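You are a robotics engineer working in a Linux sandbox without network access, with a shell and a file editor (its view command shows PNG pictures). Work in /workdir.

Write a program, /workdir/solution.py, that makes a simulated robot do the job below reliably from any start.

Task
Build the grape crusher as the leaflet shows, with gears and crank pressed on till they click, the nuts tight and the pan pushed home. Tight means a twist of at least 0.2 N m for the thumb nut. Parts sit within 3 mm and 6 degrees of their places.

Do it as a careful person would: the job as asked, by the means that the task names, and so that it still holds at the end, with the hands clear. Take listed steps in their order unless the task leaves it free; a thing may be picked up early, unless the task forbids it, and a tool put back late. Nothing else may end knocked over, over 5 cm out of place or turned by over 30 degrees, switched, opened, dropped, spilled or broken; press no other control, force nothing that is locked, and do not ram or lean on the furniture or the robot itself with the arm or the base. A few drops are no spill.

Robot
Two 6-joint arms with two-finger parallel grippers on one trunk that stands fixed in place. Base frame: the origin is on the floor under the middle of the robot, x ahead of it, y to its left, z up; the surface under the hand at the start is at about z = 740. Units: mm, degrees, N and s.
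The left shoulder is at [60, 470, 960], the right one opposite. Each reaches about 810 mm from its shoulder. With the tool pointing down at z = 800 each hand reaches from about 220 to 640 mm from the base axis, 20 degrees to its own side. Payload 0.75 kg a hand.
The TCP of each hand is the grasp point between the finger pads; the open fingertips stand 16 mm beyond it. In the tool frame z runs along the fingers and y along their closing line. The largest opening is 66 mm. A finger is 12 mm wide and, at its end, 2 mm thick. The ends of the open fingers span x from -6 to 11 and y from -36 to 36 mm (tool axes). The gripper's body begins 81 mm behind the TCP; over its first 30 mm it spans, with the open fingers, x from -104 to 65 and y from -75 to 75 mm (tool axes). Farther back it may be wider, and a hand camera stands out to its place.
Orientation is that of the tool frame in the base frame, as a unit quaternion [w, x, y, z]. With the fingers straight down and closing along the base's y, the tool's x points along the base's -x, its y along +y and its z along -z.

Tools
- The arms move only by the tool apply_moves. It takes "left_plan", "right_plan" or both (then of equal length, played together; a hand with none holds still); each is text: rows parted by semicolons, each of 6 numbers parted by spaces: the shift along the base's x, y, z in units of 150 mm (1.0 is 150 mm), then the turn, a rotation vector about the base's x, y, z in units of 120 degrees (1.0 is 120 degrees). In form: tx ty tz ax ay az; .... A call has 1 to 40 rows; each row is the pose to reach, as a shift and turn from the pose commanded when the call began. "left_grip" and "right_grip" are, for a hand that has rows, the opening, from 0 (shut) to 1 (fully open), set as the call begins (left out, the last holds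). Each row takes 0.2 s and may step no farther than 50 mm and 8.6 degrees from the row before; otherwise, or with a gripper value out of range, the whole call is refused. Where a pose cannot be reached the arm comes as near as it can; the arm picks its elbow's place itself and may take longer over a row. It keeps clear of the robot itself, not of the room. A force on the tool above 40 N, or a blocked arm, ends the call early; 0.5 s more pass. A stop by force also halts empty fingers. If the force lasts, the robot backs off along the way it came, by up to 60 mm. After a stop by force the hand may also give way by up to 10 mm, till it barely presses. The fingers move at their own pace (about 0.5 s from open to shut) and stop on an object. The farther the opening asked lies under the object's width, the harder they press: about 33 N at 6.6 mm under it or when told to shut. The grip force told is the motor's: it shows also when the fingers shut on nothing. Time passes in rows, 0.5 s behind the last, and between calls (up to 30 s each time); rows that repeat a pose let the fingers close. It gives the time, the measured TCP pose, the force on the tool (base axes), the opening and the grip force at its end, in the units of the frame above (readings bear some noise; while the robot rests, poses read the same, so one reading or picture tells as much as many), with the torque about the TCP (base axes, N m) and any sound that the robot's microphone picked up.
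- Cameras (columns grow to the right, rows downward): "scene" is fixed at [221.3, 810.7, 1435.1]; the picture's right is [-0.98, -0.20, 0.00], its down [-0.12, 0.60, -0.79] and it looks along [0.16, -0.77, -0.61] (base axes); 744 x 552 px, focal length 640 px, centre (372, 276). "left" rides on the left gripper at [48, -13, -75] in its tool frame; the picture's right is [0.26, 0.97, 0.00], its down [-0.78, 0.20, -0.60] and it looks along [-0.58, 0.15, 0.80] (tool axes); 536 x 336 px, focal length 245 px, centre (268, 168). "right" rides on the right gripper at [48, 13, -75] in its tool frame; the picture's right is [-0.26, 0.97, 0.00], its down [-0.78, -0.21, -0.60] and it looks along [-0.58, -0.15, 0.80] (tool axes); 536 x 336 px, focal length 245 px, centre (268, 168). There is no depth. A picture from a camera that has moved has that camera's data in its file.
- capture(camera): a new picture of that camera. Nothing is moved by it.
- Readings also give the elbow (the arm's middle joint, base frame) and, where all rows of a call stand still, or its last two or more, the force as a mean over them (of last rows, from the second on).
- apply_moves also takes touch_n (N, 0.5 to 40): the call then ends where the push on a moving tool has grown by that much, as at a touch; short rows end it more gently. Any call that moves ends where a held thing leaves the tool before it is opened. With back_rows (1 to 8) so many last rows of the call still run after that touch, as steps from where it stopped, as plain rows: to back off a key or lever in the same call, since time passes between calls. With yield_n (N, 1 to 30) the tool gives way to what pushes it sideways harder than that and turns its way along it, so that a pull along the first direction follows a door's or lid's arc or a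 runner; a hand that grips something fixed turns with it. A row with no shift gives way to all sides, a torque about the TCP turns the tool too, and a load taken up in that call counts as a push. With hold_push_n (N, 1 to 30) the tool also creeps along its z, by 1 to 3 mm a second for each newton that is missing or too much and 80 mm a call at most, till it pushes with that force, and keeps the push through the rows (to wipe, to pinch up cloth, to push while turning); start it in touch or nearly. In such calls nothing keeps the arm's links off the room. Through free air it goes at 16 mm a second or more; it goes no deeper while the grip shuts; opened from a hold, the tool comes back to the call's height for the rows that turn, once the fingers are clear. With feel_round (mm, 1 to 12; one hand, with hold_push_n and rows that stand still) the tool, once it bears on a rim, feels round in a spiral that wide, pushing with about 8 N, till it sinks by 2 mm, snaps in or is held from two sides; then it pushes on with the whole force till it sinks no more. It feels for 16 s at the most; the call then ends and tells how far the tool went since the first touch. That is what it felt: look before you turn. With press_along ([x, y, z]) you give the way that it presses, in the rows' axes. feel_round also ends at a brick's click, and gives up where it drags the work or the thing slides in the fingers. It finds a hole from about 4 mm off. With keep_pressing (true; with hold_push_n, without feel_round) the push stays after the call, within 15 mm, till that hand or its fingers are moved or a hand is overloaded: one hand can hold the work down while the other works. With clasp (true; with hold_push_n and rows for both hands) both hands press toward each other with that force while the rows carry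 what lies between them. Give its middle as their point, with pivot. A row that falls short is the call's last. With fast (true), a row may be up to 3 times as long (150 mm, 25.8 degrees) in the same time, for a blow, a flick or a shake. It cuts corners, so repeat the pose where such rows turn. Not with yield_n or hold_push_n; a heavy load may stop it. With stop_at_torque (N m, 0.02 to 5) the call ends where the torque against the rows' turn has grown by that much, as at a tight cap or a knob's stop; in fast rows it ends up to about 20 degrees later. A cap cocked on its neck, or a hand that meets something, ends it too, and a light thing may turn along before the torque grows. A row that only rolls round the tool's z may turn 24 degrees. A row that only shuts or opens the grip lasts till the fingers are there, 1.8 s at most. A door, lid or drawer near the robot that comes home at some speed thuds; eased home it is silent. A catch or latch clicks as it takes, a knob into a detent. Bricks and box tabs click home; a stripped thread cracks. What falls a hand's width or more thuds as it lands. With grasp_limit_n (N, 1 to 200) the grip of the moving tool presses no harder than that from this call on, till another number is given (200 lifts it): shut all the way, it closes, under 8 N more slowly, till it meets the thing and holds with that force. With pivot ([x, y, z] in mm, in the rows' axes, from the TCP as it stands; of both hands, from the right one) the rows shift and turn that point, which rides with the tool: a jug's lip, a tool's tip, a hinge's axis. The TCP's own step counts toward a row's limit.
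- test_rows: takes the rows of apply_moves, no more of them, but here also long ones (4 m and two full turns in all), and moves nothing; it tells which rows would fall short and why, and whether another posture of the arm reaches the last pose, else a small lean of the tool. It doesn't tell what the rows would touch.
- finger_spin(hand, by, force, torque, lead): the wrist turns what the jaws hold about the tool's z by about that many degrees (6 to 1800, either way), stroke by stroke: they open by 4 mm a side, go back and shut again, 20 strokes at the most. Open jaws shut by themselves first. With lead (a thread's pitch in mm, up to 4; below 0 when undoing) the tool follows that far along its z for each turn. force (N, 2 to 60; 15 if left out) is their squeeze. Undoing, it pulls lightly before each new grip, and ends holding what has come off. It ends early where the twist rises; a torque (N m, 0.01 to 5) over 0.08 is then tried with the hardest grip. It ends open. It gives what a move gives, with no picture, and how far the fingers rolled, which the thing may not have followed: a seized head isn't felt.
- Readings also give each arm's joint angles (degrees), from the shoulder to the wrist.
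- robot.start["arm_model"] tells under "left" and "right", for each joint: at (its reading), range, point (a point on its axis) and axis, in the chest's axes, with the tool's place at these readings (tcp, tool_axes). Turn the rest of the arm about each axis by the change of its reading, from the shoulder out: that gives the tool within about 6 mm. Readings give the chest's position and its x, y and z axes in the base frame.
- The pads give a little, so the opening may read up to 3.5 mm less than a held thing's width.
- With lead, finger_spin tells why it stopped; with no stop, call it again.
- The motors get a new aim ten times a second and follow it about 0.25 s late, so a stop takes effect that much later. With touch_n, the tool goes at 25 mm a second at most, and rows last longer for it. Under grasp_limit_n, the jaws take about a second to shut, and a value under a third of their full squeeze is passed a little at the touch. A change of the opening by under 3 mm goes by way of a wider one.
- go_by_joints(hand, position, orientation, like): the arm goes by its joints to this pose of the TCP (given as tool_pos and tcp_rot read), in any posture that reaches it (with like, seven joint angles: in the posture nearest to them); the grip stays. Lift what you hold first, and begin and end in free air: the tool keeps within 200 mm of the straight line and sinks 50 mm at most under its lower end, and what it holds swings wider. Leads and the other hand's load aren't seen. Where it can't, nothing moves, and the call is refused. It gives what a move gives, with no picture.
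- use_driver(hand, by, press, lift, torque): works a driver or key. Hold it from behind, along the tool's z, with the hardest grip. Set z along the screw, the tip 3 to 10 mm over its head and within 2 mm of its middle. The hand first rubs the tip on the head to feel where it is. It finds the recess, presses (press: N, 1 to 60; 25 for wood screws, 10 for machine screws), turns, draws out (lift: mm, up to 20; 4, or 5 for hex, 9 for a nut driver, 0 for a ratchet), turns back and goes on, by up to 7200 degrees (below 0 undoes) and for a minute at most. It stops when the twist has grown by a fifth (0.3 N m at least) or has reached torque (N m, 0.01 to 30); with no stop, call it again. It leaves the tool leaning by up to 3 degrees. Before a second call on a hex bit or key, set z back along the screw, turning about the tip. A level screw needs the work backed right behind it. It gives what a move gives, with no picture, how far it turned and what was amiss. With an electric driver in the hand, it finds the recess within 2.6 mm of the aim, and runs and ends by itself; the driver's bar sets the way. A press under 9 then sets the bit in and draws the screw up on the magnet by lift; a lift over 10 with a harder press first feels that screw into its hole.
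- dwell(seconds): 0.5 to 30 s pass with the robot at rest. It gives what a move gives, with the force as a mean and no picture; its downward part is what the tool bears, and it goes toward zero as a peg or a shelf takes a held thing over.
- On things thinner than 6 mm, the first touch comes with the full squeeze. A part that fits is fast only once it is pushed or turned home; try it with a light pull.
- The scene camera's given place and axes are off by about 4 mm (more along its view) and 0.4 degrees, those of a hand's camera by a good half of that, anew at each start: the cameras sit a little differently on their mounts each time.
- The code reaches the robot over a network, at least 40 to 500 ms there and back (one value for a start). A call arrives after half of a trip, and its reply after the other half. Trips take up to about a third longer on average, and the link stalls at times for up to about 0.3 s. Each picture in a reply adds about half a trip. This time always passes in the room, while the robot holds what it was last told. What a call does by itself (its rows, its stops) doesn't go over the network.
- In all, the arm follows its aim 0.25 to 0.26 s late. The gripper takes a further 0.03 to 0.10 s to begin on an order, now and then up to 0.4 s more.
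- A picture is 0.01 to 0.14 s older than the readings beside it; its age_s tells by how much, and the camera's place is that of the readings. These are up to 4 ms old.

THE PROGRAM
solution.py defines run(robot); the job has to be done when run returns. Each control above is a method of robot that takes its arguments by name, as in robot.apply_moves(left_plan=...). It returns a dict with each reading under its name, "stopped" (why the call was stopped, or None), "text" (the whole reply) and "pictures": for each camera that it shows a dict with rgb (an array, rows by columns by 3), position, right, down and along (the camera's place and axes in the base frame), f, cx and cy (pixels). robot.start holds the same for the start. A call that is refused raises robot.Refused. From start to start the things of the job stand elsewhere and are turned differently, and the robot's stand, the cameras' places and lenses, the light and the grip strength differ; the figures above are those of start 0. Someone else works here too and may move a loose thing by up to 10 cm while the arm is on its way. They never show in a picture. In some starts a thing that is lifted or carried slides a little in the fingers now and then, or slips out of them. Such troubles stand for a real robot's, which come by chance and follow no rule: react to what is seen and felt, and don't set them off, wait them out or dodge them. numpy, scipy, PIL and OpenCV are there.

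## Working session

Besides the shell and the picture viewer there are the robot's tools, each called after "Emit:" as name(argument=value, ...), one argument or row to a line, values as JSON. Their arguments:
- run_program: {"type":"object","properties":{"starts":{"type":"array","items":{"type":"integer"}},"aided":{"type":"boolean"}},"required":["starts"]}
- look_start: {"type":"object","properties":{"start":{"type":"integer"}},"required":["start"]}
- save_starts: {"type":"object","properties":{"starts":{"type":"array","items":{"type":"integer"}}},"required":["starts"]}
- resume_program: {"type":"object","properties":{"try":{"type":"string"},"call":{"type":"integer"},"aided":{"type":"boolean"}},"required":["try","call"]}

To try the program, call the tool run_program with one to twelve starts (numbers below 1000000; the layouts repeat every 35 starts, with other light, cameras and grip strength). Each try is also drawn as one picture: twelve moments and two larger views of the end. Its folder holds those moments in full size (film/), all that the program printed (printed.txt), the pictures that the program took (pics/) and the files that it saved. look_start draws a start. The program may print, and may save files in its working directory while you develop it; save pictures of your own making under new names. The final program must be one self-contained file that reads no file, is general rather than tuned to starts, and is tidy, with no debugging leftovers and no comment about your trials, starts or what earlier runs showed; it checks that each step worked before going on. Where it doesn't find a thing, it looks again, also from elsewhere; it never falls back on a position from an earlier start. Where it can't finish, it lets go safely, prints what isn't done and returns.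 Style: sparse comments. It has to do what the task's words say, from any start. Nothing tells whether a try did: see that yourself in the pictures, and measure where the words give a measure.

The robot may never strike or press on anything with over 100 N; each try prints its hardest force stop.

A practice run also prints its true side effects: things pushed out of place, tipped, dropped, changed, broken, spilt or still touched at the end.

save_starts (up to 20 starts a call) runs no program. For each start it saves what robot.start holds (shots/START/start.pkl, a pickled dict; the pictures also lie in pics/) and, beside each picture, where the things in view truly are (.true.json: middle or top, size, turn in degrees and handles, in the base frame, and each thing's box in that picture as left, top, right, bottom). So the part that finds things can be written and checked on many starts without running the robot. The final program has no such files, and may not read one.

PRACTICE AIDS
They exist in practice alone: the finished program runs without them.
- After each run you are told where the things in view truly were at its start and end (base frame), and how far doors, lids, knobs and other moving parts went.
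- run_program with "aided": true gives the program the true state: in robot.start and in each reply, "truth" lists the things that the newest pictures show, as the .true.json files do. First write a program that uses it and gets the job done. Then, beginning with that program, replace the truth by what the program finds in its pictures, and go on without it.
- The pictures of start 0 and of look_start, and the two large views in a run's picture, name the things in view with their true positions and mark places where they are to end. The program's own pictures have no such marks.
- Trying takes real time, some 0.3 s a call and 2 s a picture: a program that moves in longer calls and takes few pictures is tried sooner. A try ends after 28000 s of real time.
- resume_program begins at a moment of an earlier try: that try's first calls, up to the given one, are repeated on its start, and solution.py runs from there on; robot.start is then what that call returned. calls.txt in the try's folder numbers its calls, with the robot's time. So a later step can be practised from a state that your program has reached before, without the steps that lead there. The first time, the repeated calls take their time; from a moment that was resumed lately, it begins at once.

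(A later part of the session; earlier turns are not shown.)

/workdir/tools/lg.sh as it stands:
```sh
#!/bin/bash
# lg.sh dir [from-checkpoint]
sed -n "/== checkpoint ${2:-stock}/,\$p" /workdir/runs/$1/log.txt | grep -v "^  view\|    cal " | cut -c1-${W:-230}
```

Emit:
run_program(
  starts=[9,14,17,0],
  aided=true,
)

```text
start 9: the program ran to its end; ended at 1062 s after 626 calls; force stops 0; side effects: crusher bar1 is still touched; picture: runs/033_start9/film.png
truly, at the start (base frame, mm): mash pan middle [363.0, 454.0, 773.0], turned -3.0 degrees; bearing block middle [291.0, 40.0, 748.0], turned -92.0 degrees; bearing block middle [398.0, -54.0, 748.0], turned -119.0 degrees; bearing block middle [373.0, 136.0, 748.0], turned 26.0 degrees; bearing block middle [533.0, 130.0, 748.0], turned -22.0 degrees; short shaft roller middle [454.0, -194.0, 776.0], turned -90.0 degrees; long shaft roller middle [444.0, -264.0, 776.0], turned -90.0 degrees; clamp bar middle [649.0, -172.0, 749.0], turned -90.0 degrees; clamp bar middle [559.0, -468.0, 749.0], turned -20.0 degrees; hopper middle [587.0, 362.0, 776.0], turned -103.0 degrees; gear middle [502.0, -330.0, 795.0], turned -90.0 degrees; gear middle [502.0, -394.0, 795.0], turned -90.0 degrees; crank middle [413.0, 254.0, 798.0], turned -97.0 degrees; thumb nut middle [697.0, -256.0, 748.0], turned 110.0 degrees; thumb nut middle [316.0, -375.0, 748.0], turned 0.0 degrees; thumb nut middle [301.0, -188.0, 748.0], turned -58.0 degrees
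truly, at the end (base frame, mm): mash pan middle [511.0, 0.0, 772.0], turned -90.0 degrees; bearing block middle [479.0, -21.0, 836.0], turned -90.0 degrees; bearing block middle [579.0, 22.0, 836.0], turned -90.0 degrees; bearing block middle [479.0, 21.0, 836.0], turned 90.0 degrees; bearing block middle [579.0, -20.0, 836.0], turned 90.0 degrees; short shaft roller middle [524.0, 22.0, 841.0], turned -90.0 degrees; long shaft roller middle [514.0, -20.0, 841.0], turned -90.0 degrees; clamp bar middle [649.0, -172.0, 749.0], turned -90.0 degrees; clamp bar middle [579.0, 1.0, 858.0], turned 91.0 degrees; hopper middle [587.0, 362.0, 776.0], turned -103.0 degrees; gear middle [503.0, -329.0, 795.0], turned -90.0 degrees; gear middle [502.0, -393.0, 795.0], turned -90.0 degrees; crank middle [413.0, 254.0, 798.0], turned -97.0 degrees; thumb nut middle [697.0, -256.0, 748.0], turned 110.0 degrees; thumb nut middle [316.0, -375.0, 748.0], turned 0.0 degrees; thumb nut middle [301.0, -188.0, 748.0], turned -58.0 degrees

start 14: the program ran to its end; ended at 684 s after 450 calls; force stops 3, the hardest at 40 N; side effects: crusher bar0 is still touched; picture: runs/033_start14/film.png
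truly, at the start (base frame, mm): mash pan middle [410.0, 359.0, 773.0], turned -89.0 degrees; bearing block middle [444.0, 443.0, 748.0], turned -16.0 degrees; bearing block middle [348.0, 112.0, 748.0], turned -169.0 degrees; bearing block middle [596.0, 209.0, 759.0], turned -98.0 degrees; bearing block middle [406.0, 111.0, 748.0], turned -1.0 degrees; short shaft roller middle [467.0, -220.0, 776.0], turned -91.0 degrees; long shaft roller middle [456.0, -289.0, 776.0], turned -91.0 degrees; clamp bar middle [589.0, -320.0, 760.0], turned -91.0 degrees; clamp bar middle [693.0, -300.0, 750.0], turned 155.0 degrees; hopper middle [653.0, 336.0, 774.0], turned 148.0 degrees; gear middle [513.0, -356.0, 795.0], turned -91.0 degrees; gear middle [512.0, -420.0, 795.0], turned -91.0 degrees; crank middle [410.0, 192.0, 798.0], turned -89.0 degrees; thumb nut middle [321.0, -257.0, 748.0], turned 90.0 degrees; thumb nut middle [304.0, -316.0, 748.0], turned 81.0 degrees; thumb nut middle [336.0, -465.0, 748.0], turned 31.0 degrees
truly, at the end (base frame, mm): mash pan middle [494.0, -46.0, 772.0], turned -98.0 degrees; bearing block middle [564.0, -34.0, 836.0], turned 82.0 degrees; bearing block middle [559.0, -75.0, 836.0], turned 82.0 degrees; bearing block middle [459.0, -62.0, 836.0], turned -98.0 degrees; bearing block middle [465.0, -20.0, 836.0], turned -98.0 degrees; short shaft roller middle [510.0, -26.0, 841.0], turned -98.0 degrees; long shaft roller middle [495.0, -66.0, 841.0], turned -98.0 degrees; clamp bar middle [549.0, -51.0, 886.0], turned -106.0 degrees; clamp bar middle [693.0, -300.0, 750.0], turned 155.0 degrees; hopper middle [653.0, 336.0, 774.0], turned 148.0 degrees; gear middle [513.0, -356.0, 795.0], turned -91.0 degrees; gear middle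 [512.0, -420.0, 795.0], turned -91.0 degrees; crank middle [410.0, 192.0, 798.0], turned -89.0 degrees; thumb nut middle [321.0, -257.0, 748.0], turned 90.0 degrees; thumb nut middle [336.0, -465.0, 748.0], turned 31.0 degrees; thumb nut middle [572.0, -463.0, 751.0], turned -18.0 degrees

start 17: the program ran to its end; ended at 1518 s after 648 calls; force stops 0; side effects: none; picture: runs/033_start17/film.png
truly, at the start (base frame, mm): mash pan middle [436.0, 328.0, 773.0], turned 125.0 degrees; bearing block middle [360.0, 23.0, 748.0], turned 170.0 degrees; bearing block middle [516.0, 148.0, 748.0], turned 0.0 degrees; bearing block middle [343.0, 174.0, 759.0], turned 57.0 degrees; bearing block middle [430.0, 468.0, 748.0], turned 42.0 degrees; short shaft roller middle [454.0, -194.0, 776.0], turned -90.0 degrees; long shaft roller middle [444.0, -264.0, 776.0], turned -90.0 degrees; clamp bar middle [578.0, -292.0, 760.0], turned -90.0 degrees; clamp bar middle [620.0, -292.0, 760.0], turned -90.0 degrees; hopper middle [619.0, 295.0, 776.0], turned 179.0 degrees; gear middle [503.0, -330.0, 795.0], turned -90.0 degrees; gear middle [503.0, -394.0, 795.0], turned -90.0 degrees; crank middle [416.0, 203.0, 798.0], turned -90.0 degrees; thumb nut middle [310.0, -170.0, 748.0], turned -15.0 degrees; thumb nut middle [690.0, -319.0, 748.0], turned 53.0 degrees; thumb nut middle [299.0, -228.0, 748.0], turned 47.0 degrees
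truly, at the end (base frame, mm): mash pan middle [510.0, 0.0, 772.0], turned -90.0 degrees; bearing block middle [478.0, 21.0, 836.0], turned 90.0 degrees; bearing block middle [578.0, -21.0, 836.0], turned -89.0 degrees; bearing block middle [578.0, 21.0, 836.0], turned 90.0 degrees; bearing block middle [482.0, -21.0, 861.0], turned 82.0 degrees; short shaft roller middle [455.0, -194.0, 776.0], turned -90.0 degrees; long shaft roller middle [445.0, -264.0, 776.0], turned -90.0 degrees; clamp bar middle [578.0, -292.0, 760.0], turned -90.0 degrees; clamp bar middle [620.0, -292.0, 760.0], turned -90.0 degrees; hopper middle [619.0, 295.0, 776.0], turned 179.0 degrees; gear middle [503.0, -330.0, 795.0], turned -90.0 degrees; gear middle [503.0, -394.0, 795.0], turned -90.0 degrees; crank middle [416.0, 203.0, 798.0], turned -90.0 degrees; thumb nut middle [310.0, -170.0, 748.0], turned -15.0 degrees; thumb nut middle [690.0, -319.0, 748.0], turned 53.0 degrees; thumb nut middle [299.0, -228.0, 748.0], turned 47.0 degrees

start 0: the program ran to its end; ended at 469 s after 244 calls; force stops 0; side effects: none; picture: runs/033_start0/film.png
truly, at the start (base frame, mm): mash pan middle [348.0, 315.0, 773.0], turned 81.0 degrees; bearing block middle [623.0, 59.0, 748.0], turned 89.0 degrees; bearing block middle [349.0, -38.0, 748.0], turned 29.0 degrees; bearing block middle [442.0, 83.0, 748.0], turned -59.0 degrees; bearing block middle [472.0, 389.0, 748.0], turned -45.0 degrees; short shaft roller middle [434.0, -255.0, 776.0], turned -86.0 degrees; long shaft roller middle [428.0, -326.0, 776.0], turned -86.0 degrees; clamp bar middle [443.0, -521.0, 749.0], turned 176.0 degrees; clamp bar middle [664.0, -437.0, 747.0], turned -94.0 degrees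; hopper middle [601.0, 258.0, 775.0], turned -15.0 degrees; gear middle [490.0, -388.0, 795.0], turned -86.0 degrees; gear middle [494.0, -452.0, 795.0], turned -86.0 degrees; crank middle [366.0, 153.0, 798.0], turned -90.0 degrees; thumb nut middle [304.0, -232.0, 748.0], turned -22.0 degrees; thumb nut middle [560.0, -285.0, 759.0], turned -61.0 degrees; thumb nut middle [315.0, -414.0, 748.0], turned 32.0 degrees
truly, at the end (base frame, mm): mash pan middle [460.0, -50.0, 772.0], turned -89.0 degrees; bearing block middle [623.0, 59.0, 748.0], turned 89.0 degrees; bearing block middle [428.0, -29.0, 836.0], turned 90.0 degrees; bearing block middle [528.0, -71.0, 836.0], turned 90.0 degrees; bearing block middle [528.0, -29.0, 836.0], turned -90.0 degrees; short shaft roller middle [434.0, -255.0, 776.0], turned -86.0 degrees; long shaft roller middle [428.0, -326.0, 776.0], turned -86.0 degrees; clamp bar middle [443.0, -521.0, 749.0], turned 176.0 degrees; clamp bar middle [664.0, -437.0, 747.0], turned -94.0 degrees; hopper middle [601.0, 258.0, 775.0], turned -15.0 degrees; gear middle [490.0, -388.0, 795.0], turned -86.0 degrees; thumb nut middle [304.0, -232.0, 748.0], turned -22.0 degrees; thumb nut middle [315.0, -414.0, 748.0], turned 32.0 degrees; crusher frame middle [465.0, -50.0, 811.0], turned -90.0 degrees; hopper board middle [440.0, 242.0, 787.0], turned -90.0 degrees; roller board middle [475.0, -351.0, 775.0], turned -86.0 degrees
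```

```bash
cd /workdir; W=170 tools/lg.sh 033_start9 long | head -70
```

```text
== checkpoint long call 457 t 813.80
  inspect ('bar',) [ 654.85 -171.72  746.98] -> bar [ 654.29 -172.25  746.91] [0. 0. 1.] 0.63 0.85 
  best_plan bar loose [ 654.29 -172.25  746.91] inf [] (3.3s cpu-wall)
TROUBLE bar0 no grasp gets a bar to its place
  regain done t 825.00 
  inspect ('bar',) [ 565.57 -468.9   747.6 ] -> bar [ 565.07 -469.09  747.18] [-0.03  0.    1.  ] 0.67 0.87 
  best_plan bar loose [ 565.07 -469.09  747.18] 6.24 [('start:r/w14/l6', 'table:r/w14/l5'), ('table:r/w14/l42', 'goal:r/w14/l42')] 
  close_on bar width 13.10 of 14 miss [-0.63 -0.27  1.38] 
    hold bar sup 0.92 size 726 change [ 2.63  0.29  0.3  -1.98 -0.27  0.48] width 13.10
  best_plan bar held [ 564.81 -469.5   747.99] 6.18 [('start:r/w14/l6', 'table:r/w14/l6'), ('table:r/w14/l42', 'goal:r/w14/l42')] 
  set_down done t 862.00 
  best_plan bar loose [ 391.96 -496.84  747.  ] 3.18 [('start:r/w14/l40', 'goal:r/w14/l42')] 
  close_on bar width 13.00 of 14 miss [ 2.07  0.1  -0.85] 
    hold bar sup 0.88 size 597 change [1.42 0.87 2.53 0.55 0.74 0.31] width 13.00
  best_plan bar held [ 390.04 -494.02  749.36] 1.25 [('start:r/w14/l40', 'goal:r/w14/l41')] 
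    peck from [ 0.07 -0.32 -0.17  0.11 -0.13 30.63] aside [-0.  0. -0.]
    peck to [0.29 0.56 6.02] left 6.02 seen [ 0.85 -0.01 -0.25 -0.34 -0.25  5.96] [-5.2 -4.5  3.4]
    peck from [-0.52  1.15  0.12 -0.55 -0.39  6.38] aside [-0.2 -0.2 -0. ]
    peck to [-0.61 -0.26  6.09] left 6.09 seen [ 1.14 -0.08 -0.55  0.16 -0.16  6.77] [ 4.2 -1.6 -2.1]
    peck from [-0.55  0.55  0.12 -0.64  0.04  8.94] aside [ 0.4 -0.4  0. ]
    hold bar sup 0.88 size 635 change [-0.41  1.99  0.41  1.24  0.54 -0.85] width 13.10
    peck to [-0.69  0.19  7.88] left 7.88 seen [ 2.02  0.02 -0.08 -0.44  0.25  9.6 ] [-6.3 -4.5 -0.1]
    peck from [-0.04  0.05  0.14  0.09  0.04 12.2 ] aside [ 0.4 -0.4  0. ]
    peck to [-0.19  0.1  10.97] left 10.97 seen [-1.07  0.35 -0.3   0.35  0.14 10.4 ] [ 2.2 -2.   2.5]
    peck from [-0.81  0.84  0.13 -0.08  0.31 12.64] aside [ 0.6 -0.6  0. ]
    hold bar sup 0.86 size 629 change [ 0.04 -1.63  0.49 -0.17  0.41  0.23] width 13.30
    peck to [-0.39  0.73 17.  ] left 17.00 seen [-1.15  0.64 -0.02  0.59  0.12 16.82] [ 2.  -0.6  0.6]
    peck from [ 0.28 -0.17 -0.29  0.79  0.64 20.99] aside [ 0.2 -0.2  0. ]
    hold bar sup 0.87 size 598 change [ 0.12 -3.83  0.23 -2.48  0.17  2.13] width 13.40
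    peck to [ 0.98  0.72 17.58] left 17.58 seen [-3.78 -0.69  0.05  0.88  0.94 14.14] [-15.8 -10.1   5. ]
    peck from [-0.48  0.51  0.35 -0.23  1.01 19.8 ] aside [-0.  -0.2 -0. ]
    peck to [ 0.23  0.2  17.01] left 17.01 seen [ 0.7  -0.18  0.02  0.71 -0.41 16.9 ] [ 5.   4.4 -0.8]
    peck from [ 0.02  0.25 -0.04  0.33 -0.66 19.16] aside [-0.2 -0.6 -0. ]
    hold bar sup 0.81 size 475 change [ 0.28  2.12 -0.04  1.13 -0.25 -0.44] width 13.10
    peck to [ 0.47 -0.95  5.31] left 5.31 seen [ 2.78  0.01  0.11 -0.26 -0.17  5.96] [1.4 0.8 6. ]
    peck from [ 0.12 -0.06  0.02 -0.2   0.16  8.27] aside [-0.   0.2 -0. ]
    peck to [ 0.03 -0.07  3.42] left 3.42 seen [ 0.96  0.04  0.01  0.14 -0.44  4.32] [-11.3  -6.3   4.2]
    peck from [-1.13  1.37  0.44 -0.26 -0.59  4.06] aside [-0.2  0.4 -0. ]
    peck to [-0.04  0.18  3.62] left 3.62 seen [ 0.98 -0.47  0.03  0.12 -0.3   4.45] [8.1 4.2 1.3]
    peck from [-0.71  0.88  0.11 -0.35 -1.06  6.43] aside [-0.8 -0.2 -0. ]
    peck to [ 0.23 -0.68  3.71] left 3.71 seen [ 1.53 -0.65 -0.    0.1  -0.28  4.48] [ 0.  -0.2  5.1]
    peck from [-0.09  0.42 -0.13 -0.32 -0.76  7.46] aside [-1.  0. -0.]
    hold bar sup 0.89 size 600 change [-0.1   1.72  0.05  1.65  0.13 -0.58] width 13.30
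    peck to [ 0.23 -1.17  3.3 ] left 3.30 seen [ 2.12  0.05 -0.14  0.06 -0.3   4.43] [-2.9 -2.   4.2]
    peck from [-0.67  0.83  0.43 -1.   -0.12  6.81] aside [-1.   0.2 -0. ]
    hold bar sup 0.89 size 614 change [-0.19  1.93 -0.    1.3   0.18 -1.49] width 13.30
    peck to [-0.08 -0.43  2.7 ] left 2.70 seen [ 2.05 -0.66  0.13  0.1  -0.1   4.81] [-7.2 -3.1  1.9]
    peck from [ 0.14 -0.05  0.2   0.36  0.46  8.23] aside [0.6 0.8 0. ]
    hold bar sup 0.87 size 624 change [-0.17  2.23 -0.24  1.03 -0.08 -1.73] width 13.40
    peck to [0.48 0.87 2.58] left 2.58 seen [ 2.47 -0.24  0.27  0.11  0.33  4.68] [-7.5 -5.   5.7]
TROUBLE bar0 a bar does not go in
  ! regain a pose is out of reach
TROUBLE bar0 a pose is out of reach
  ! regain a pose is out of reach
TROUBLE bar0 a pose is out of reach
GAVE UP bar0
```

```bash
cd /workdir; grep -h "found" runs/033_start{9,14,0}/log.txt | cut -c1-110; for s in 9 14 17 0; do grep -h "checkpoint\|TROUBLE\|GAVE\|CRASH" runs/033_start$s/log.txt | sed 's/== checkpoint //; s/ call [0-9]* t//' | tr '\n' ';'; echo; done
```

```text
    found pan 0.67 640 [-0.69 -1.13 -0.43 -1.37  0.43  1.95]
    found pan 0.63 473 [ 1.06  0.68  2.03  0.29 -0.01  0.87]
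    found block 0.74 251 [-0.96  0.94 -0.88 -0.68  0.23  1.82]
    found block 0.67 266 [-0.48  0.57  0.62 -1.22 -0.42  3.21]
    found block 0.80 245 [ 0.86  0.7   1.15 -0.05  0.17  0.14]
    found block 0.85 316 [ 0.15  0.92 -0.31  0.04 -0.43  1.19]
    found block 0.71 324 [-0.61 -0.03  1.84 -0.31 -0.15  2.2 ]
    found block 0.83 307 [-0.57  0.15  0.79 -1.86  0.12  2.68]
    found block 0.81 547 [ 0.21  0.38  0.93 -0.42 -0.06  0.72]
    found short roller 0.88 482 [ 0.03 -0.79 -0.41  0.81  0.25  0.47]
    found long roller 0.88 478 [0.16 0.16 0.3  0.72 1.31 0.02]
    found pan 0.65 522 [-0.04 -1.57  1.46  0.62 -0.14  1.21]
    found block 0.80 265 [-0.76  0.55 -0.83 -0.23  0.07  0.14]
    found block 0.61 273 [ 0.29  1.01 -0.1  -0.43 -0.18  0.21]
    found block 0.89 329 [ 1.84  0.33 -0.79 -0.48  0.35  0.27]
    found block 0.84 331 [-1.65  0.84  0.56 -0.34 -0.22  0.5 ]
    found short roller 0.87 493 [ 0.78 -1.14 -0.29  0.35  0.2   0.97]
    found long roller 0.85 531 [-0.01  0.22  0.44  0.64  1.13  0.19]
    found pan 0.60 513 [-0.19  1.28  0.31 -3.01 -0.89 -0.04]
    found pan 0.86 498 [ 0.8  -0.34  0.86 -0.58  0.61 -1.01]
    found block 0.86 310 [0.57 0.31 0.45 0.59 0.36 0.69]
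    found block 0.89 356 [0.68 0.54 0.29 0.68 0.13 1.97]
    found block 0.85 289 [-0.23  0.31 -0.13  0.28  0.28  0.6 ]
    found block 0.77 304 [-0.19  1.23 -0.8   0.01 -0.05  0.69]
stock 100.00;pan 260.80;block0 386.60;block1 601.10;block2 654.80;block3 731.20;short 775.20;long 813.80;TROUBLE bar0 no grasp gets a bar to its place;TROUBLE bar0 a bar does not go in;TROUBLE bar0 a pose is out of reach;TROUBLE bar0 a pose is out of reach;GAVE UP bar0;
stock 90.90;pan 177.90;block0 229.30;TROUBLE block1 a pose is out of reach;block1 318.60;block2 381.90;block3 419.80;short 471.90;long 504.30;TROUBLE bar0 a bar does not go in;TROUBLE bar0 the right arm was stopped on its way: stopped in row 6 (right hand): the force on the tool passed its limit at 40 N (the readings are from after the stop); the commanded pose is now the measured one;TROUBLE bar0 the right arm was stopped on its way: stopped in row 6 (right hand): the force on the tool passed its limit at 40 N (the readings are from after the stop); the commanded pose is now the measured one;TROUBLE bar0 the right arm was stopped on its way: stopped in row 7 (right hand): the force on the tool passed its limit at 40 N (the readings are from after the stop); the commanded pose is now the measured one;GAVE UP bar0;
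stock 139.40;TROUBLE pan a block was not where it had been seen;pan 435.50;block0 537.00;TROUBLE block1 a pose is out of reach;block1 690.30;block2 765.10;TROUBLE block3 a block has gone astray;TROUBLE block3 not found: block;TROUBLE block3 not found: block;TROUBLE block3 not found: block;GAVE UP block3;
stock 102.50;TROUBLE pan a block was not where it had been seen;pan 207.70;block0 301.50;TROUBLE block1 no grasp gets a block to its place;block1 405.90;block2 468.10;TROUBLE block3 no grasp gets a block to its place;TROUBLE block3 no grasp gets a block to its place;TROUBLE block3 no grasp gets a block to its place;TROUBLE block3 no grasp gets a block to its place;GAVE UP block3;
```

```bash
cd /workdir; W=150 tools/lg.sh 033_start14 long | grep -v "hold bar" | head -36; W=150 tools/lg.sh 033_start14 block0 | head -12;  W=150 tools/lg.sh 033_start17 block2 | head -24
```

```text
== checkpoint long call 294 t 504.30
  inspect ('bar',) [ 593.53 -314.67  756.83] -> bar [ 591.47 -314.61  758.5 ] [0.07 0.02 1.  ] 0.52 0.76 
  best_plan bar loose [ 591.47 -314.61  758.5 ] 4.14 [('start:r/w14/l43', 'goal:r/w14/l42')] 
  close_on bar width 13.10 of 14 miss [0.36 0.07 0.67] 
  best_plan bar held [ 589.68 -311.24  759.89] 1.15 [('start:r/w14/l48', 'goal:r/w14/l43')] 
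    peck from [ 0.07 -0.18 -0.02  0.05  0.41 30.04] aside [-0.  0. -0.]
    peck to [-0.07  0.39  6.08] left 6.08 seen [ 2.02  0.45 -0.21 -0.24  0.87  7.59] [-11.8  -9.4   7.8]
    peck from [-0.36  1.25  0.38 -1.19  0.7   7.74] aside [-0.  -0.4 -0. ]
    peck to [-0.68  0.75  5.56] left 5.56 seen [-0.62 -0.11 -0.24 -0.42  0.63  5.07] [5.  2.1 2.3]
    peck from [-0.65  0.93  0.59 -1.26  0.83  5.92] aside [ 0.2 -0.4  0. ]
    peck to [-0.98  0.95  6.39] left 6.39 seen [-1.02 -0.1  -0.02 -0.52  1.19  5.94] [3.9 2.6 0.3]
    peck from [ 0.3   0.65  0.87 -1.63  1.16  8.98] aside [ 0.2 -0.4  0. ]
    peck to [-0.99  1.07  7.59] left 7.59 seen [ 1.14  0.16 -0.25 -0.39  0.68  7.57] [-5.9 -2.2  7.8]
    peck from [-0.7   1.16  0.2  -0.72 -0.08  8.36] aside [ 0.2 -0.4  0. ]
    peck to [-1.19  1.05  6.76] left 6.76 seen [ 0.32 -0.35 -0.13 -0.45  0.9   6.64] [1.5 2.5 1.8]
    peck from [ 0.45  0.26  0.46 -0.88  0.9   9.22] aside [ 0.2 -0.4  0. ]
    peck to [-0.92  0.72  6.91] left 6.91 seen [ 1.15  0.15  0.02 -0.58  0.92  7.07] [-1.3  0.6  8.1]
    peck from [-0.97  0.99  0.72 -1.22  0.67  6.23] aside [ 0.2 -0.4  0. ]
    peck to [-1.    1.22  7.51] left 7.51 seen [ 0.63 -0.34  0.23 -0.64  1.2   7.29] [1.8 3.1 0.1]
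    peck from [ 0.55 -0.19  0.05 -0.28  0.98  9.71] aside [ 0.2 -0.4  0. ]
    peck to [-0.18  0.63  5.94] left 5.94 seen [-0.18 -0.3   0.18 -0.6   0.64  5.67] [-9.1 -1.6  3.4]
    peck from [-0.81  0.6   1.11 -1.86  0.73  6.84] aside [ 0.2 -0.6  0. ]
    peck to [-1.16  0.69  7.68] left 7.68 seen [-1.77 -0.    0.19 -0.69  0.24  6.21] [ 2.2  4.9 -0.3]
    peck from [ 0.19  0.18 -0.02 -0.56  0.13 10.31] aside [ 0.2 -0.6  0. ]
    peck to [-0.36  0.13  9.81] left 9.81 seen [ 0.82 -0.04  0.03 -0.46  0.87  9.13] [-3.2  2.7  2.9]
    peck from [-0.17  0.66  1.53 -1.82  0.81 14.41] aside [ 0.4 -0.6  0. ]
    peck to [-0.52  0.58 14.44] left 14.44 seen [-2.73  0.19  0.22 -0.1   0.54 13.57] [0.9 6.5 0.2]
    peck from [ 0.02 -0.17  0.39 -0.19  1.02 18.17] aside [ 0.2 -0.2  0. ]
    peck to [ 0.03  1.15 16.4 ] left 16.40 seen [-0.55 -1.76  0.41  0.09  1.87 14.11] [-8.7  0.2  4.9]
    peck from [ 0.23  0.41 -0.24 -0.02  1.23 20.41] aside [ 0.2 -0.2  0. ]
    peck to [ 0.31  0.99 18.03] left 18.03 seen [-0.14 -0.32  0.64 -0.47  1.35 16.91] [-9.3  3.6  2.6]
    peck from [ 0.54 -0.04  0.19 -0.4   1.11 19.73] aside [ 0.2 -0.4  0. ]
    peck to [0.13 0.16 9.61] left 9.61 seen [ 2.35  0.22  0.55 -0.34  0.45 12.76] [-10.6   4.8   5.6]
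TROUBLE bar0 a bar does not go in
  regain done t 674.80 
  best_plan bar held [ 589.68 -311.24  759.89] 6.99 [('start:r/w14/l66', 'air:r/w14/l62'), ('air:l/w14/l48', 'goal:l/w14/l48')] 
== checkpoint block0 call 120 t 229.30
  inspect ('block',) [343.98 115.78 748.38] -> block [343.74 116.45 748.18] [-0.    0.01  1.  ] 0.67 0.85 
  best_plan block loose [343.74 116.45 748.18] 5.52 [('start:r/w27/l41', 'goal:r/w27/l42')] 
  close_on block width 27.00 of 27.80 miss [0.19 0.26 1.61] 
    hold block sup 0.82 size 366 change [ 1.34 -0.91  0.65 -0.01 -0.09  0.66] width 27.00
  best_plan block held [344.03 114.98 748.54] 3.51 [('start:r/w27/l42', 'goal:r/w27/l42')] 
    hold block sup 0.63 size 322 change [-0.53  8.04 -0.08 -1.84  0.05  0.23] width 27.00
TROUBLE block1 a pose is out of reach
    hold block sup 0.58 size 327 change [ 0.14  0.62 -0.12 -0.18 -0.03  0.17] width 27.00
  regain done t 269.80 
  best_plan block held [344.03 114.98 748.54] 7.62 [('start:r/w27/l33', 'table:r/w27/l34'), ('table:r/w27/l48', 'goal:r/w27/l48')] 
    hold block sup 0.87 size 353 change [ 0.92 -9.15  0.46  2.06 -0.03 -0.97] width 27.00
== checkpoint block2 call 327 t 765.10
  inspect ('block',) [438.25 464.42 750.59] -> block [437.93 463.82 747.34] [-0.  0.  1.] 0.65 0.79 
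  best_plan block loose [437.93 463.82 747.34] 4.38 [('start:l/w27/l42', 'goal:l/w27/l42')] 
  close_on block width 27.40 of 27.80 miss [ 0.07 -0.04  0.31] 
  best_plan block held [437.89 464.36 748.22] 2.66 [('start:l/w27/l41', 'goal:l/w27/l41')] 
    hold block sup 0.69 size 379 change [ 0.46  4.33 -3.3   0.04  0.02 -1.29] width 27.40
    peck from [ 0.45  0.19  0.03  0.83 -0.06  6.66] aside [-0.  0. -0.]
    hold block sup 0.65 size 366 change [-0.04 -1.57 -1.73 -0.18  0.03 -1.02] width 27.40
    peck to [ 1.67 -1.18  4.66] left 4.66 seen [-0.85  1.06  1.19  1.07 -1.53  5.74] [-0.3  0.6  8. ]
    peck from [ 0.88  0.15 -0.34 -2.48 -3.63  8.34] aside [-0.  0. -0.]
    hold block sup 0.61 size 377 change [ 0.73 -2.23 -0.85  0.5  -0.12 -1.94] width 27.40
    peck to [ 1.77 -0.63  4.49] left 4.49 seen [-0.32  1.47  1.15  0.23 -0.47  6.19] [0.6 0.7 4.5]
    peck from [-0.12 -0.17  0.05  0.16  0.16  6.06] aside [-0.  0. -0.]
    hold block sup 0.53 size 390 change [ 0.09 -2.02 -2.1   0.88 -0.1  -3.17] width 27.40
    peck to [ 1.41 -0.08  4.06] left 4.06 seen [-1.48  1.61  1.65 -0.06  0.3   7.09] [ 0.6 -0.4  4.6]
    peck from [-0.2  -0.06 -0.05  0.28  0.35  6.64] aside [-0.  0. -0.]
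    hold block sup 0.52 size 397 change [ 0.7  -2.   -0.57  0.84 -0.16 -2.03] width 27.40
    peck to [ 0.61 -0.52  5.9 ] left 5.90 seen [ 0.26  1.57  1.27 -0.26 -0.06  8.06] [-6.   8.7  7.5]
    peck from [ 0.14  0.11  0.16 -0.31  0.48  7.94] aside [-0.2  0.2 -0. ]
    hold block sup 0.53 size 394 change [ 0.56 -3.06 -1.    0.14 -0.07 -1.15] width 27.40
    peck to [ 0.26 -0.12  7.78] left 7.78 seen [ 0.13  2.28  1.48 -0.77 -0.14  8.53] [-4.3  2.9 12.5]
    peck from [ 0.12  0.1   0.54 -0.94  0.11  8.45] aside [-0.4  0.2 -0. ]
  ! see_hold a block has gone astray
TROUBLE block3 a block has gone astray
```

```bash
cd /workdir; for s in 9 14 17 0; do tools/lg.sh 033_start$s pan | sed '/checkpoint block3/q' | grep "peck to\|best_plan block held\|found block\|checkpoint" | sed 's/best_plan block held \[.*\] \([0-9.]*\) /\1/' | cut -c1-110 | grep -v "found\|table" | head -22; done
```

```text
== checkpoint pan call 117 t 260.80
  2.88[('start:l/w27/l49', 'goal:l/w27/l48')] 
    peck to [ 0.25 -1.7   3.61] left 3.61 seen [ 0.36 -0.35  0.06  0.12 -1.45  3.68] [ 1.9 -4.6  1.7]
    peck to [ 0.22 -1.38  3.93] left 3.93 seen [-0.14 -0.51 -0.05  0.09 -1.57  3.88] [-4.9  3.7  5.1]
    peck to [ 0.   -0.16  0.37] left 0.37 seen [-0.2   1.06 -0.2   0.36  0.02 -0.18] [-8.5  7.   0.5]
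== checkpoint block0 call 192 t 386.60
  3.08[('start:r/w27/l48', 'goal:r/w27/l48')] 
    peck to [0.18 0.94 4.21] left 4.21 seen [-0.02 -0.47 -0.18 -0.09  1.18  4.81] [6.2 7.5 0.9]
    peck to [1.84 3.52 5.68] left 5.68 seen [ 0.91 -0.95  0.5   2.01  3.37  6.19] [5.3 8.3 1.7]
    peck to [0.28 1.04 4.19] left 4.19 seen [0.02 0.29 0.14 0.01 0.8  4.46] [-3.9  1.3  9.8]
    peck to [0.47 1.08 5.15] left 5.15 seen [-0.22 -0.46  0.15  0.25  1.57  5.23] [-7.9 -7.6  7.6]
    peck to [0.28 1.45 5.39] left 5.39 seen [ 0.43 -0.43 -0.04 -0.09  0.56  4.21] [-4.8 -4.9  5.9]
    peck to [-0.36 -0.3   2.85] left 2.85 seen [ 0.31 -0.16 -0.05 -0.04  0.09  3.93] [-5.7 -3.   8.1]
    peck to [0.03 0.19 4.19] left 4.19 seen [ 0.64 -0.02 -0.07 -0.07  0.06  3.86] [4.  6.7 0.6]
    peck to [1.32 0.23 5.73] left 5.73 seen [ 0.04 -1.    0.24  1.17  0.43  6.38] [6.1 8.1 1. ]
    peck to [3.61 0.98 7.77] left 7.77 seen [ 0.6  -0.26 -0.06  3.66  0.98  7.54] [ 4.5  7.3 -0.6]
    peck to [3.22 0.92 6.28] left 6.28 seen [-0.   -1.1   0.44  2.97  0.99  6.25] [3.  3.7 8.4]
    peck to [ 0.08 -0.79 -0.94] left -0.94 seen [-0.4   0.39  0.04  0.11 -0.84 -1.45] [-0.8  3.3  8.6]
== checkpoint block1 call 326 t 601.10
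  0.73[('start:l/w18/l15', 'goal:l/w18/l16')] 
    peck to [ 0.23 -0.08  1.61] left 1.61 seen [-0.23  0.17  0.43  0.03 -0.27  0.69] [-3.9  5.2  5.3]
== checkpoint block2 call 360 t 654.80
== checkpoint pan call 90 t 177.90
  2.98[('start:l/w27/l42', 'goal:l/w27/l42')] 
    peck to [ 0.29 -0.53 -0.32] left -0.32 seen [-0.14  0.34 -0.11  0.21 -0.03 -1.62] [ 7.  -9.3 -1.6]
== checkpoint block0 call 120 t 229.30
  3.51[('start:r/w27/l42', 'goal:r/w27/l42')] 
  3.79[('start:r/w27/l42', 'goal:r/w27/l43')] 
    peck to [-0.21  1.27 -0.11] left -0.11 seen [ 0.79 -9.31 -1.17 -0.91  0.9   3.24] [ 5.1  7.7 -0.9]
    peck to [-1.01 -0.57 -0.3 ] left -0.30 seen [ 0.32 -1.13 -1.84 -2.66 -0.38  0.37] [ 5.8  7.  -0.2]
== checkpoint block1 call 166 t 318.60
  0.91[('start:l/w18/l11', 'goal:l/w18/l11')] 
    peck to [-0.48  0.48  0.53] left 0.53 seen [ 0.74  1.92  0.32 -0.51 -0.28  1.31] [-3.5  3.2  1.5]
== checkpoint block2 call 203 t 381.90
  0.73[('start:l/w18/l24', 'goal:l/w18/l24')] 
    peck to [-0.25  0.21  1.02] left 1.02 seen [-0.61 -0.18 -0.19 -0.35  0.09  0.22] [-0.2 -0.2  2.2]
== checkpoint block3 call 233 t 419.80
== checkpoint pan call 170 t 435.50
  2.86[('start:l/w27/l50', 'goal:l/w27/l50')] 
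    peck to [ 0.57 -0.01 -1.22] left -1.22 seen [-0.46  4.44 -0.53 -0.04 -0.08 -0.52] [ 0.5 -0.1  1.2]
== checkpoint block0 call 215 t 537.00
  3.32[('start:r/w27/l42', 'goal:r/w27/l42')] 
  3.21[('start:r/w27/l48', 'goal:r/w27/l48')] 
    peck to [ 0.37 -0.39 -1.12] left -1.12 seen [-0.   -6.59 -0.92 -1.19 -0.4  -0.73] [-5.7 -6.   0.4]
== checkpoint block1 call 285 t 690.30
  0.69[('start:r/w18/l24', 'goal:r/w18/l26')] 
    peck to [ 0.49  0.93 28.36] left 28.36 seen [ 0.47  0.    0.06  0.46  1.02 28.55] [2.9 2.2 3.5]
    peck to [0.14 0.17 2.78] left 2.78 seen [0.66 0.26 0.32 0.06 0.18 1.17] [ 1.  -2.2  7. ]
    peck to [-0.28 -0.25  0.99] left 0.99 seen [-0.46  0.42  0.33 -0.14 -0.03  0.99] [-3.1 -3.4  1.4]
== checkpoint block2 call 327 t 765.10
  2.66[('start:l/w27/l41', 'goal:l/w27/l41')] 
    peck to [ 1.67 -1.18  4.66] left 4.66 seen [-0.85  1.06  1.19  1.07 -1.53  5.74] [-0.3  0.6  8. ]
    peck to [ 1.77 -0.63  4.49] left 4.49 seen [-0.32  1.47  1.15  0.23 -0.47  6.19] [0.6 0.7 4.5]
    peck to [ 1.41 -0.08  4.06] left 4.06 seen [-1.48  1.61  1.65 -0.06  0.3   7.09] [ 0.6 -0.4  4.6]
    peck to [ 0.61 -0.52  5.9 ] left 5.90 seen [ 0.26  1.57  1.27 -0.26 -0.06  8.06] [-6.   8.7  7.5]
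    peck to [ 0.26 -0.12  7.78] left 7.78 seen [ 0.13  2.28  1.48 -0.77 -0.14  8.53] [-4.3  2.9 12.5]
== checkpoint pan call 100 t 207.70
  1.42[('start:r/w18/l29', 'goal:r/w18/l29')] 
    peck to [0.01 0.55 0.8 ] left 0.80 seen [ 0.97 -0.27  0.18  0.42  0.48  0.79] [-0.4 -0.4  2.5]
== checkpoint block0 call 151 t 301.50
  0.71[('start:r/w18/l26', 'goal:r/w18/l26')] 
    peck to [0.36 0.54 1.14] left 1.14 seen [-2.64 -0.47  0.36  0.51  0.13  1.38] [-2.8 -3.   6.4]
== checkpoint block1 call 205 t 405.90
  0.63[('start:r/w18/l6', 'goal:r/w18/l6')] 
    peck to [0.25 0.64 2.1 ] left 2.10 seen [ 0.32  0.18 -0.08  0.26  0.51  1.86] [-1.3 -1.9  1.8]
    peck to [-0.02 -0.41  0.16] left 0.16 seen [-0.67  0.46 -0.16 -0.   -0.17  0.39] [2.5 3.7 0.8]
== checkpoint block2 call 244 t 468.10
```

```bash
cd /workdir; ls; wc -l src/*.py; cat mk.sh; cat tools/st.sh; cat tools/ed.py; nproc
```

```text
mk.sh
old
pics
runs
shots
solution.py
src
start0
tools
v
   204 src/a_geom.py
   102 src/b_models.py
    71 src/c_kin.py
   218 src/d_view.py
    20 src/e1.py
    22 src/e2.py
   135 src/e_calib.py
   220 src/f_arm.py
   216 src/g_room.py
   156 src/h_find.py
   162 src/i_loose.py
   241 src/j_plan.py
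   169 src/k_hand.py
   141 src/l_fit.py
   209 src/m_build.py
    28 src/t1.py
    30 src/t10.py
    36 src/t11.py
    19 src/t12.py
    22 src/t2.py
    28 src/t3.py
     6 src/t4.py
    30 src/t5.py
    21 src/t6.py
    16 src/t7.py
    25 src/t8.py
    28 src/t9.py
   165 src/v_core.py
   135 src/x_base.py
    90 src/x_dev.py
  2965 total
#!/bin/bash
cd /workdir; cat src/[a-n]_*.py src/x_dev.py src/$1.py > solution.py; python -c "import ast;ast.parse(open('solution.py').read())"
#!/bin/bash
# st.sh test dir ck [extra python lines] : build a resume solution
cd /workdir
python - "$2" "$3" > /tmp/state.py <<'P'
import sys,base64,pickle
raw=open('/workdir/runs/%s/ck_%s.pkl'%(sys.argv[1],sys.argv[2]),'rb').read()
print('\nSTATE = %r\nAFTER = %r'%(base64.b64encode(raw),sys.argv[2]))
print('resume at call',pickle.loads(raw)['n'],file=sys.stderr)
P
cat src/[a-n]_*.py src/x_dev.py src/$1.py /tmp/state.py > solution.py; echo "$4" >> solution.py; python -c "import ast;ast.parse(open('solution.py').read())"
def sub(f, a, b, n=1):
    f = '/workdir/src/' + f + '.py'; s = open(f).read()
    assert a in s, (f, a)
    open(f, 'w').write(s.replace(a, b, n))
def between(f, a, z, b):
    f = '/workdir/src/' + f + '.py'; s = open(f).read(); i = s.index(a); j = s.index(z, i) if z else len(s)
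    open(f, 'w').write(s[:i] + b + s[j:])
2
```

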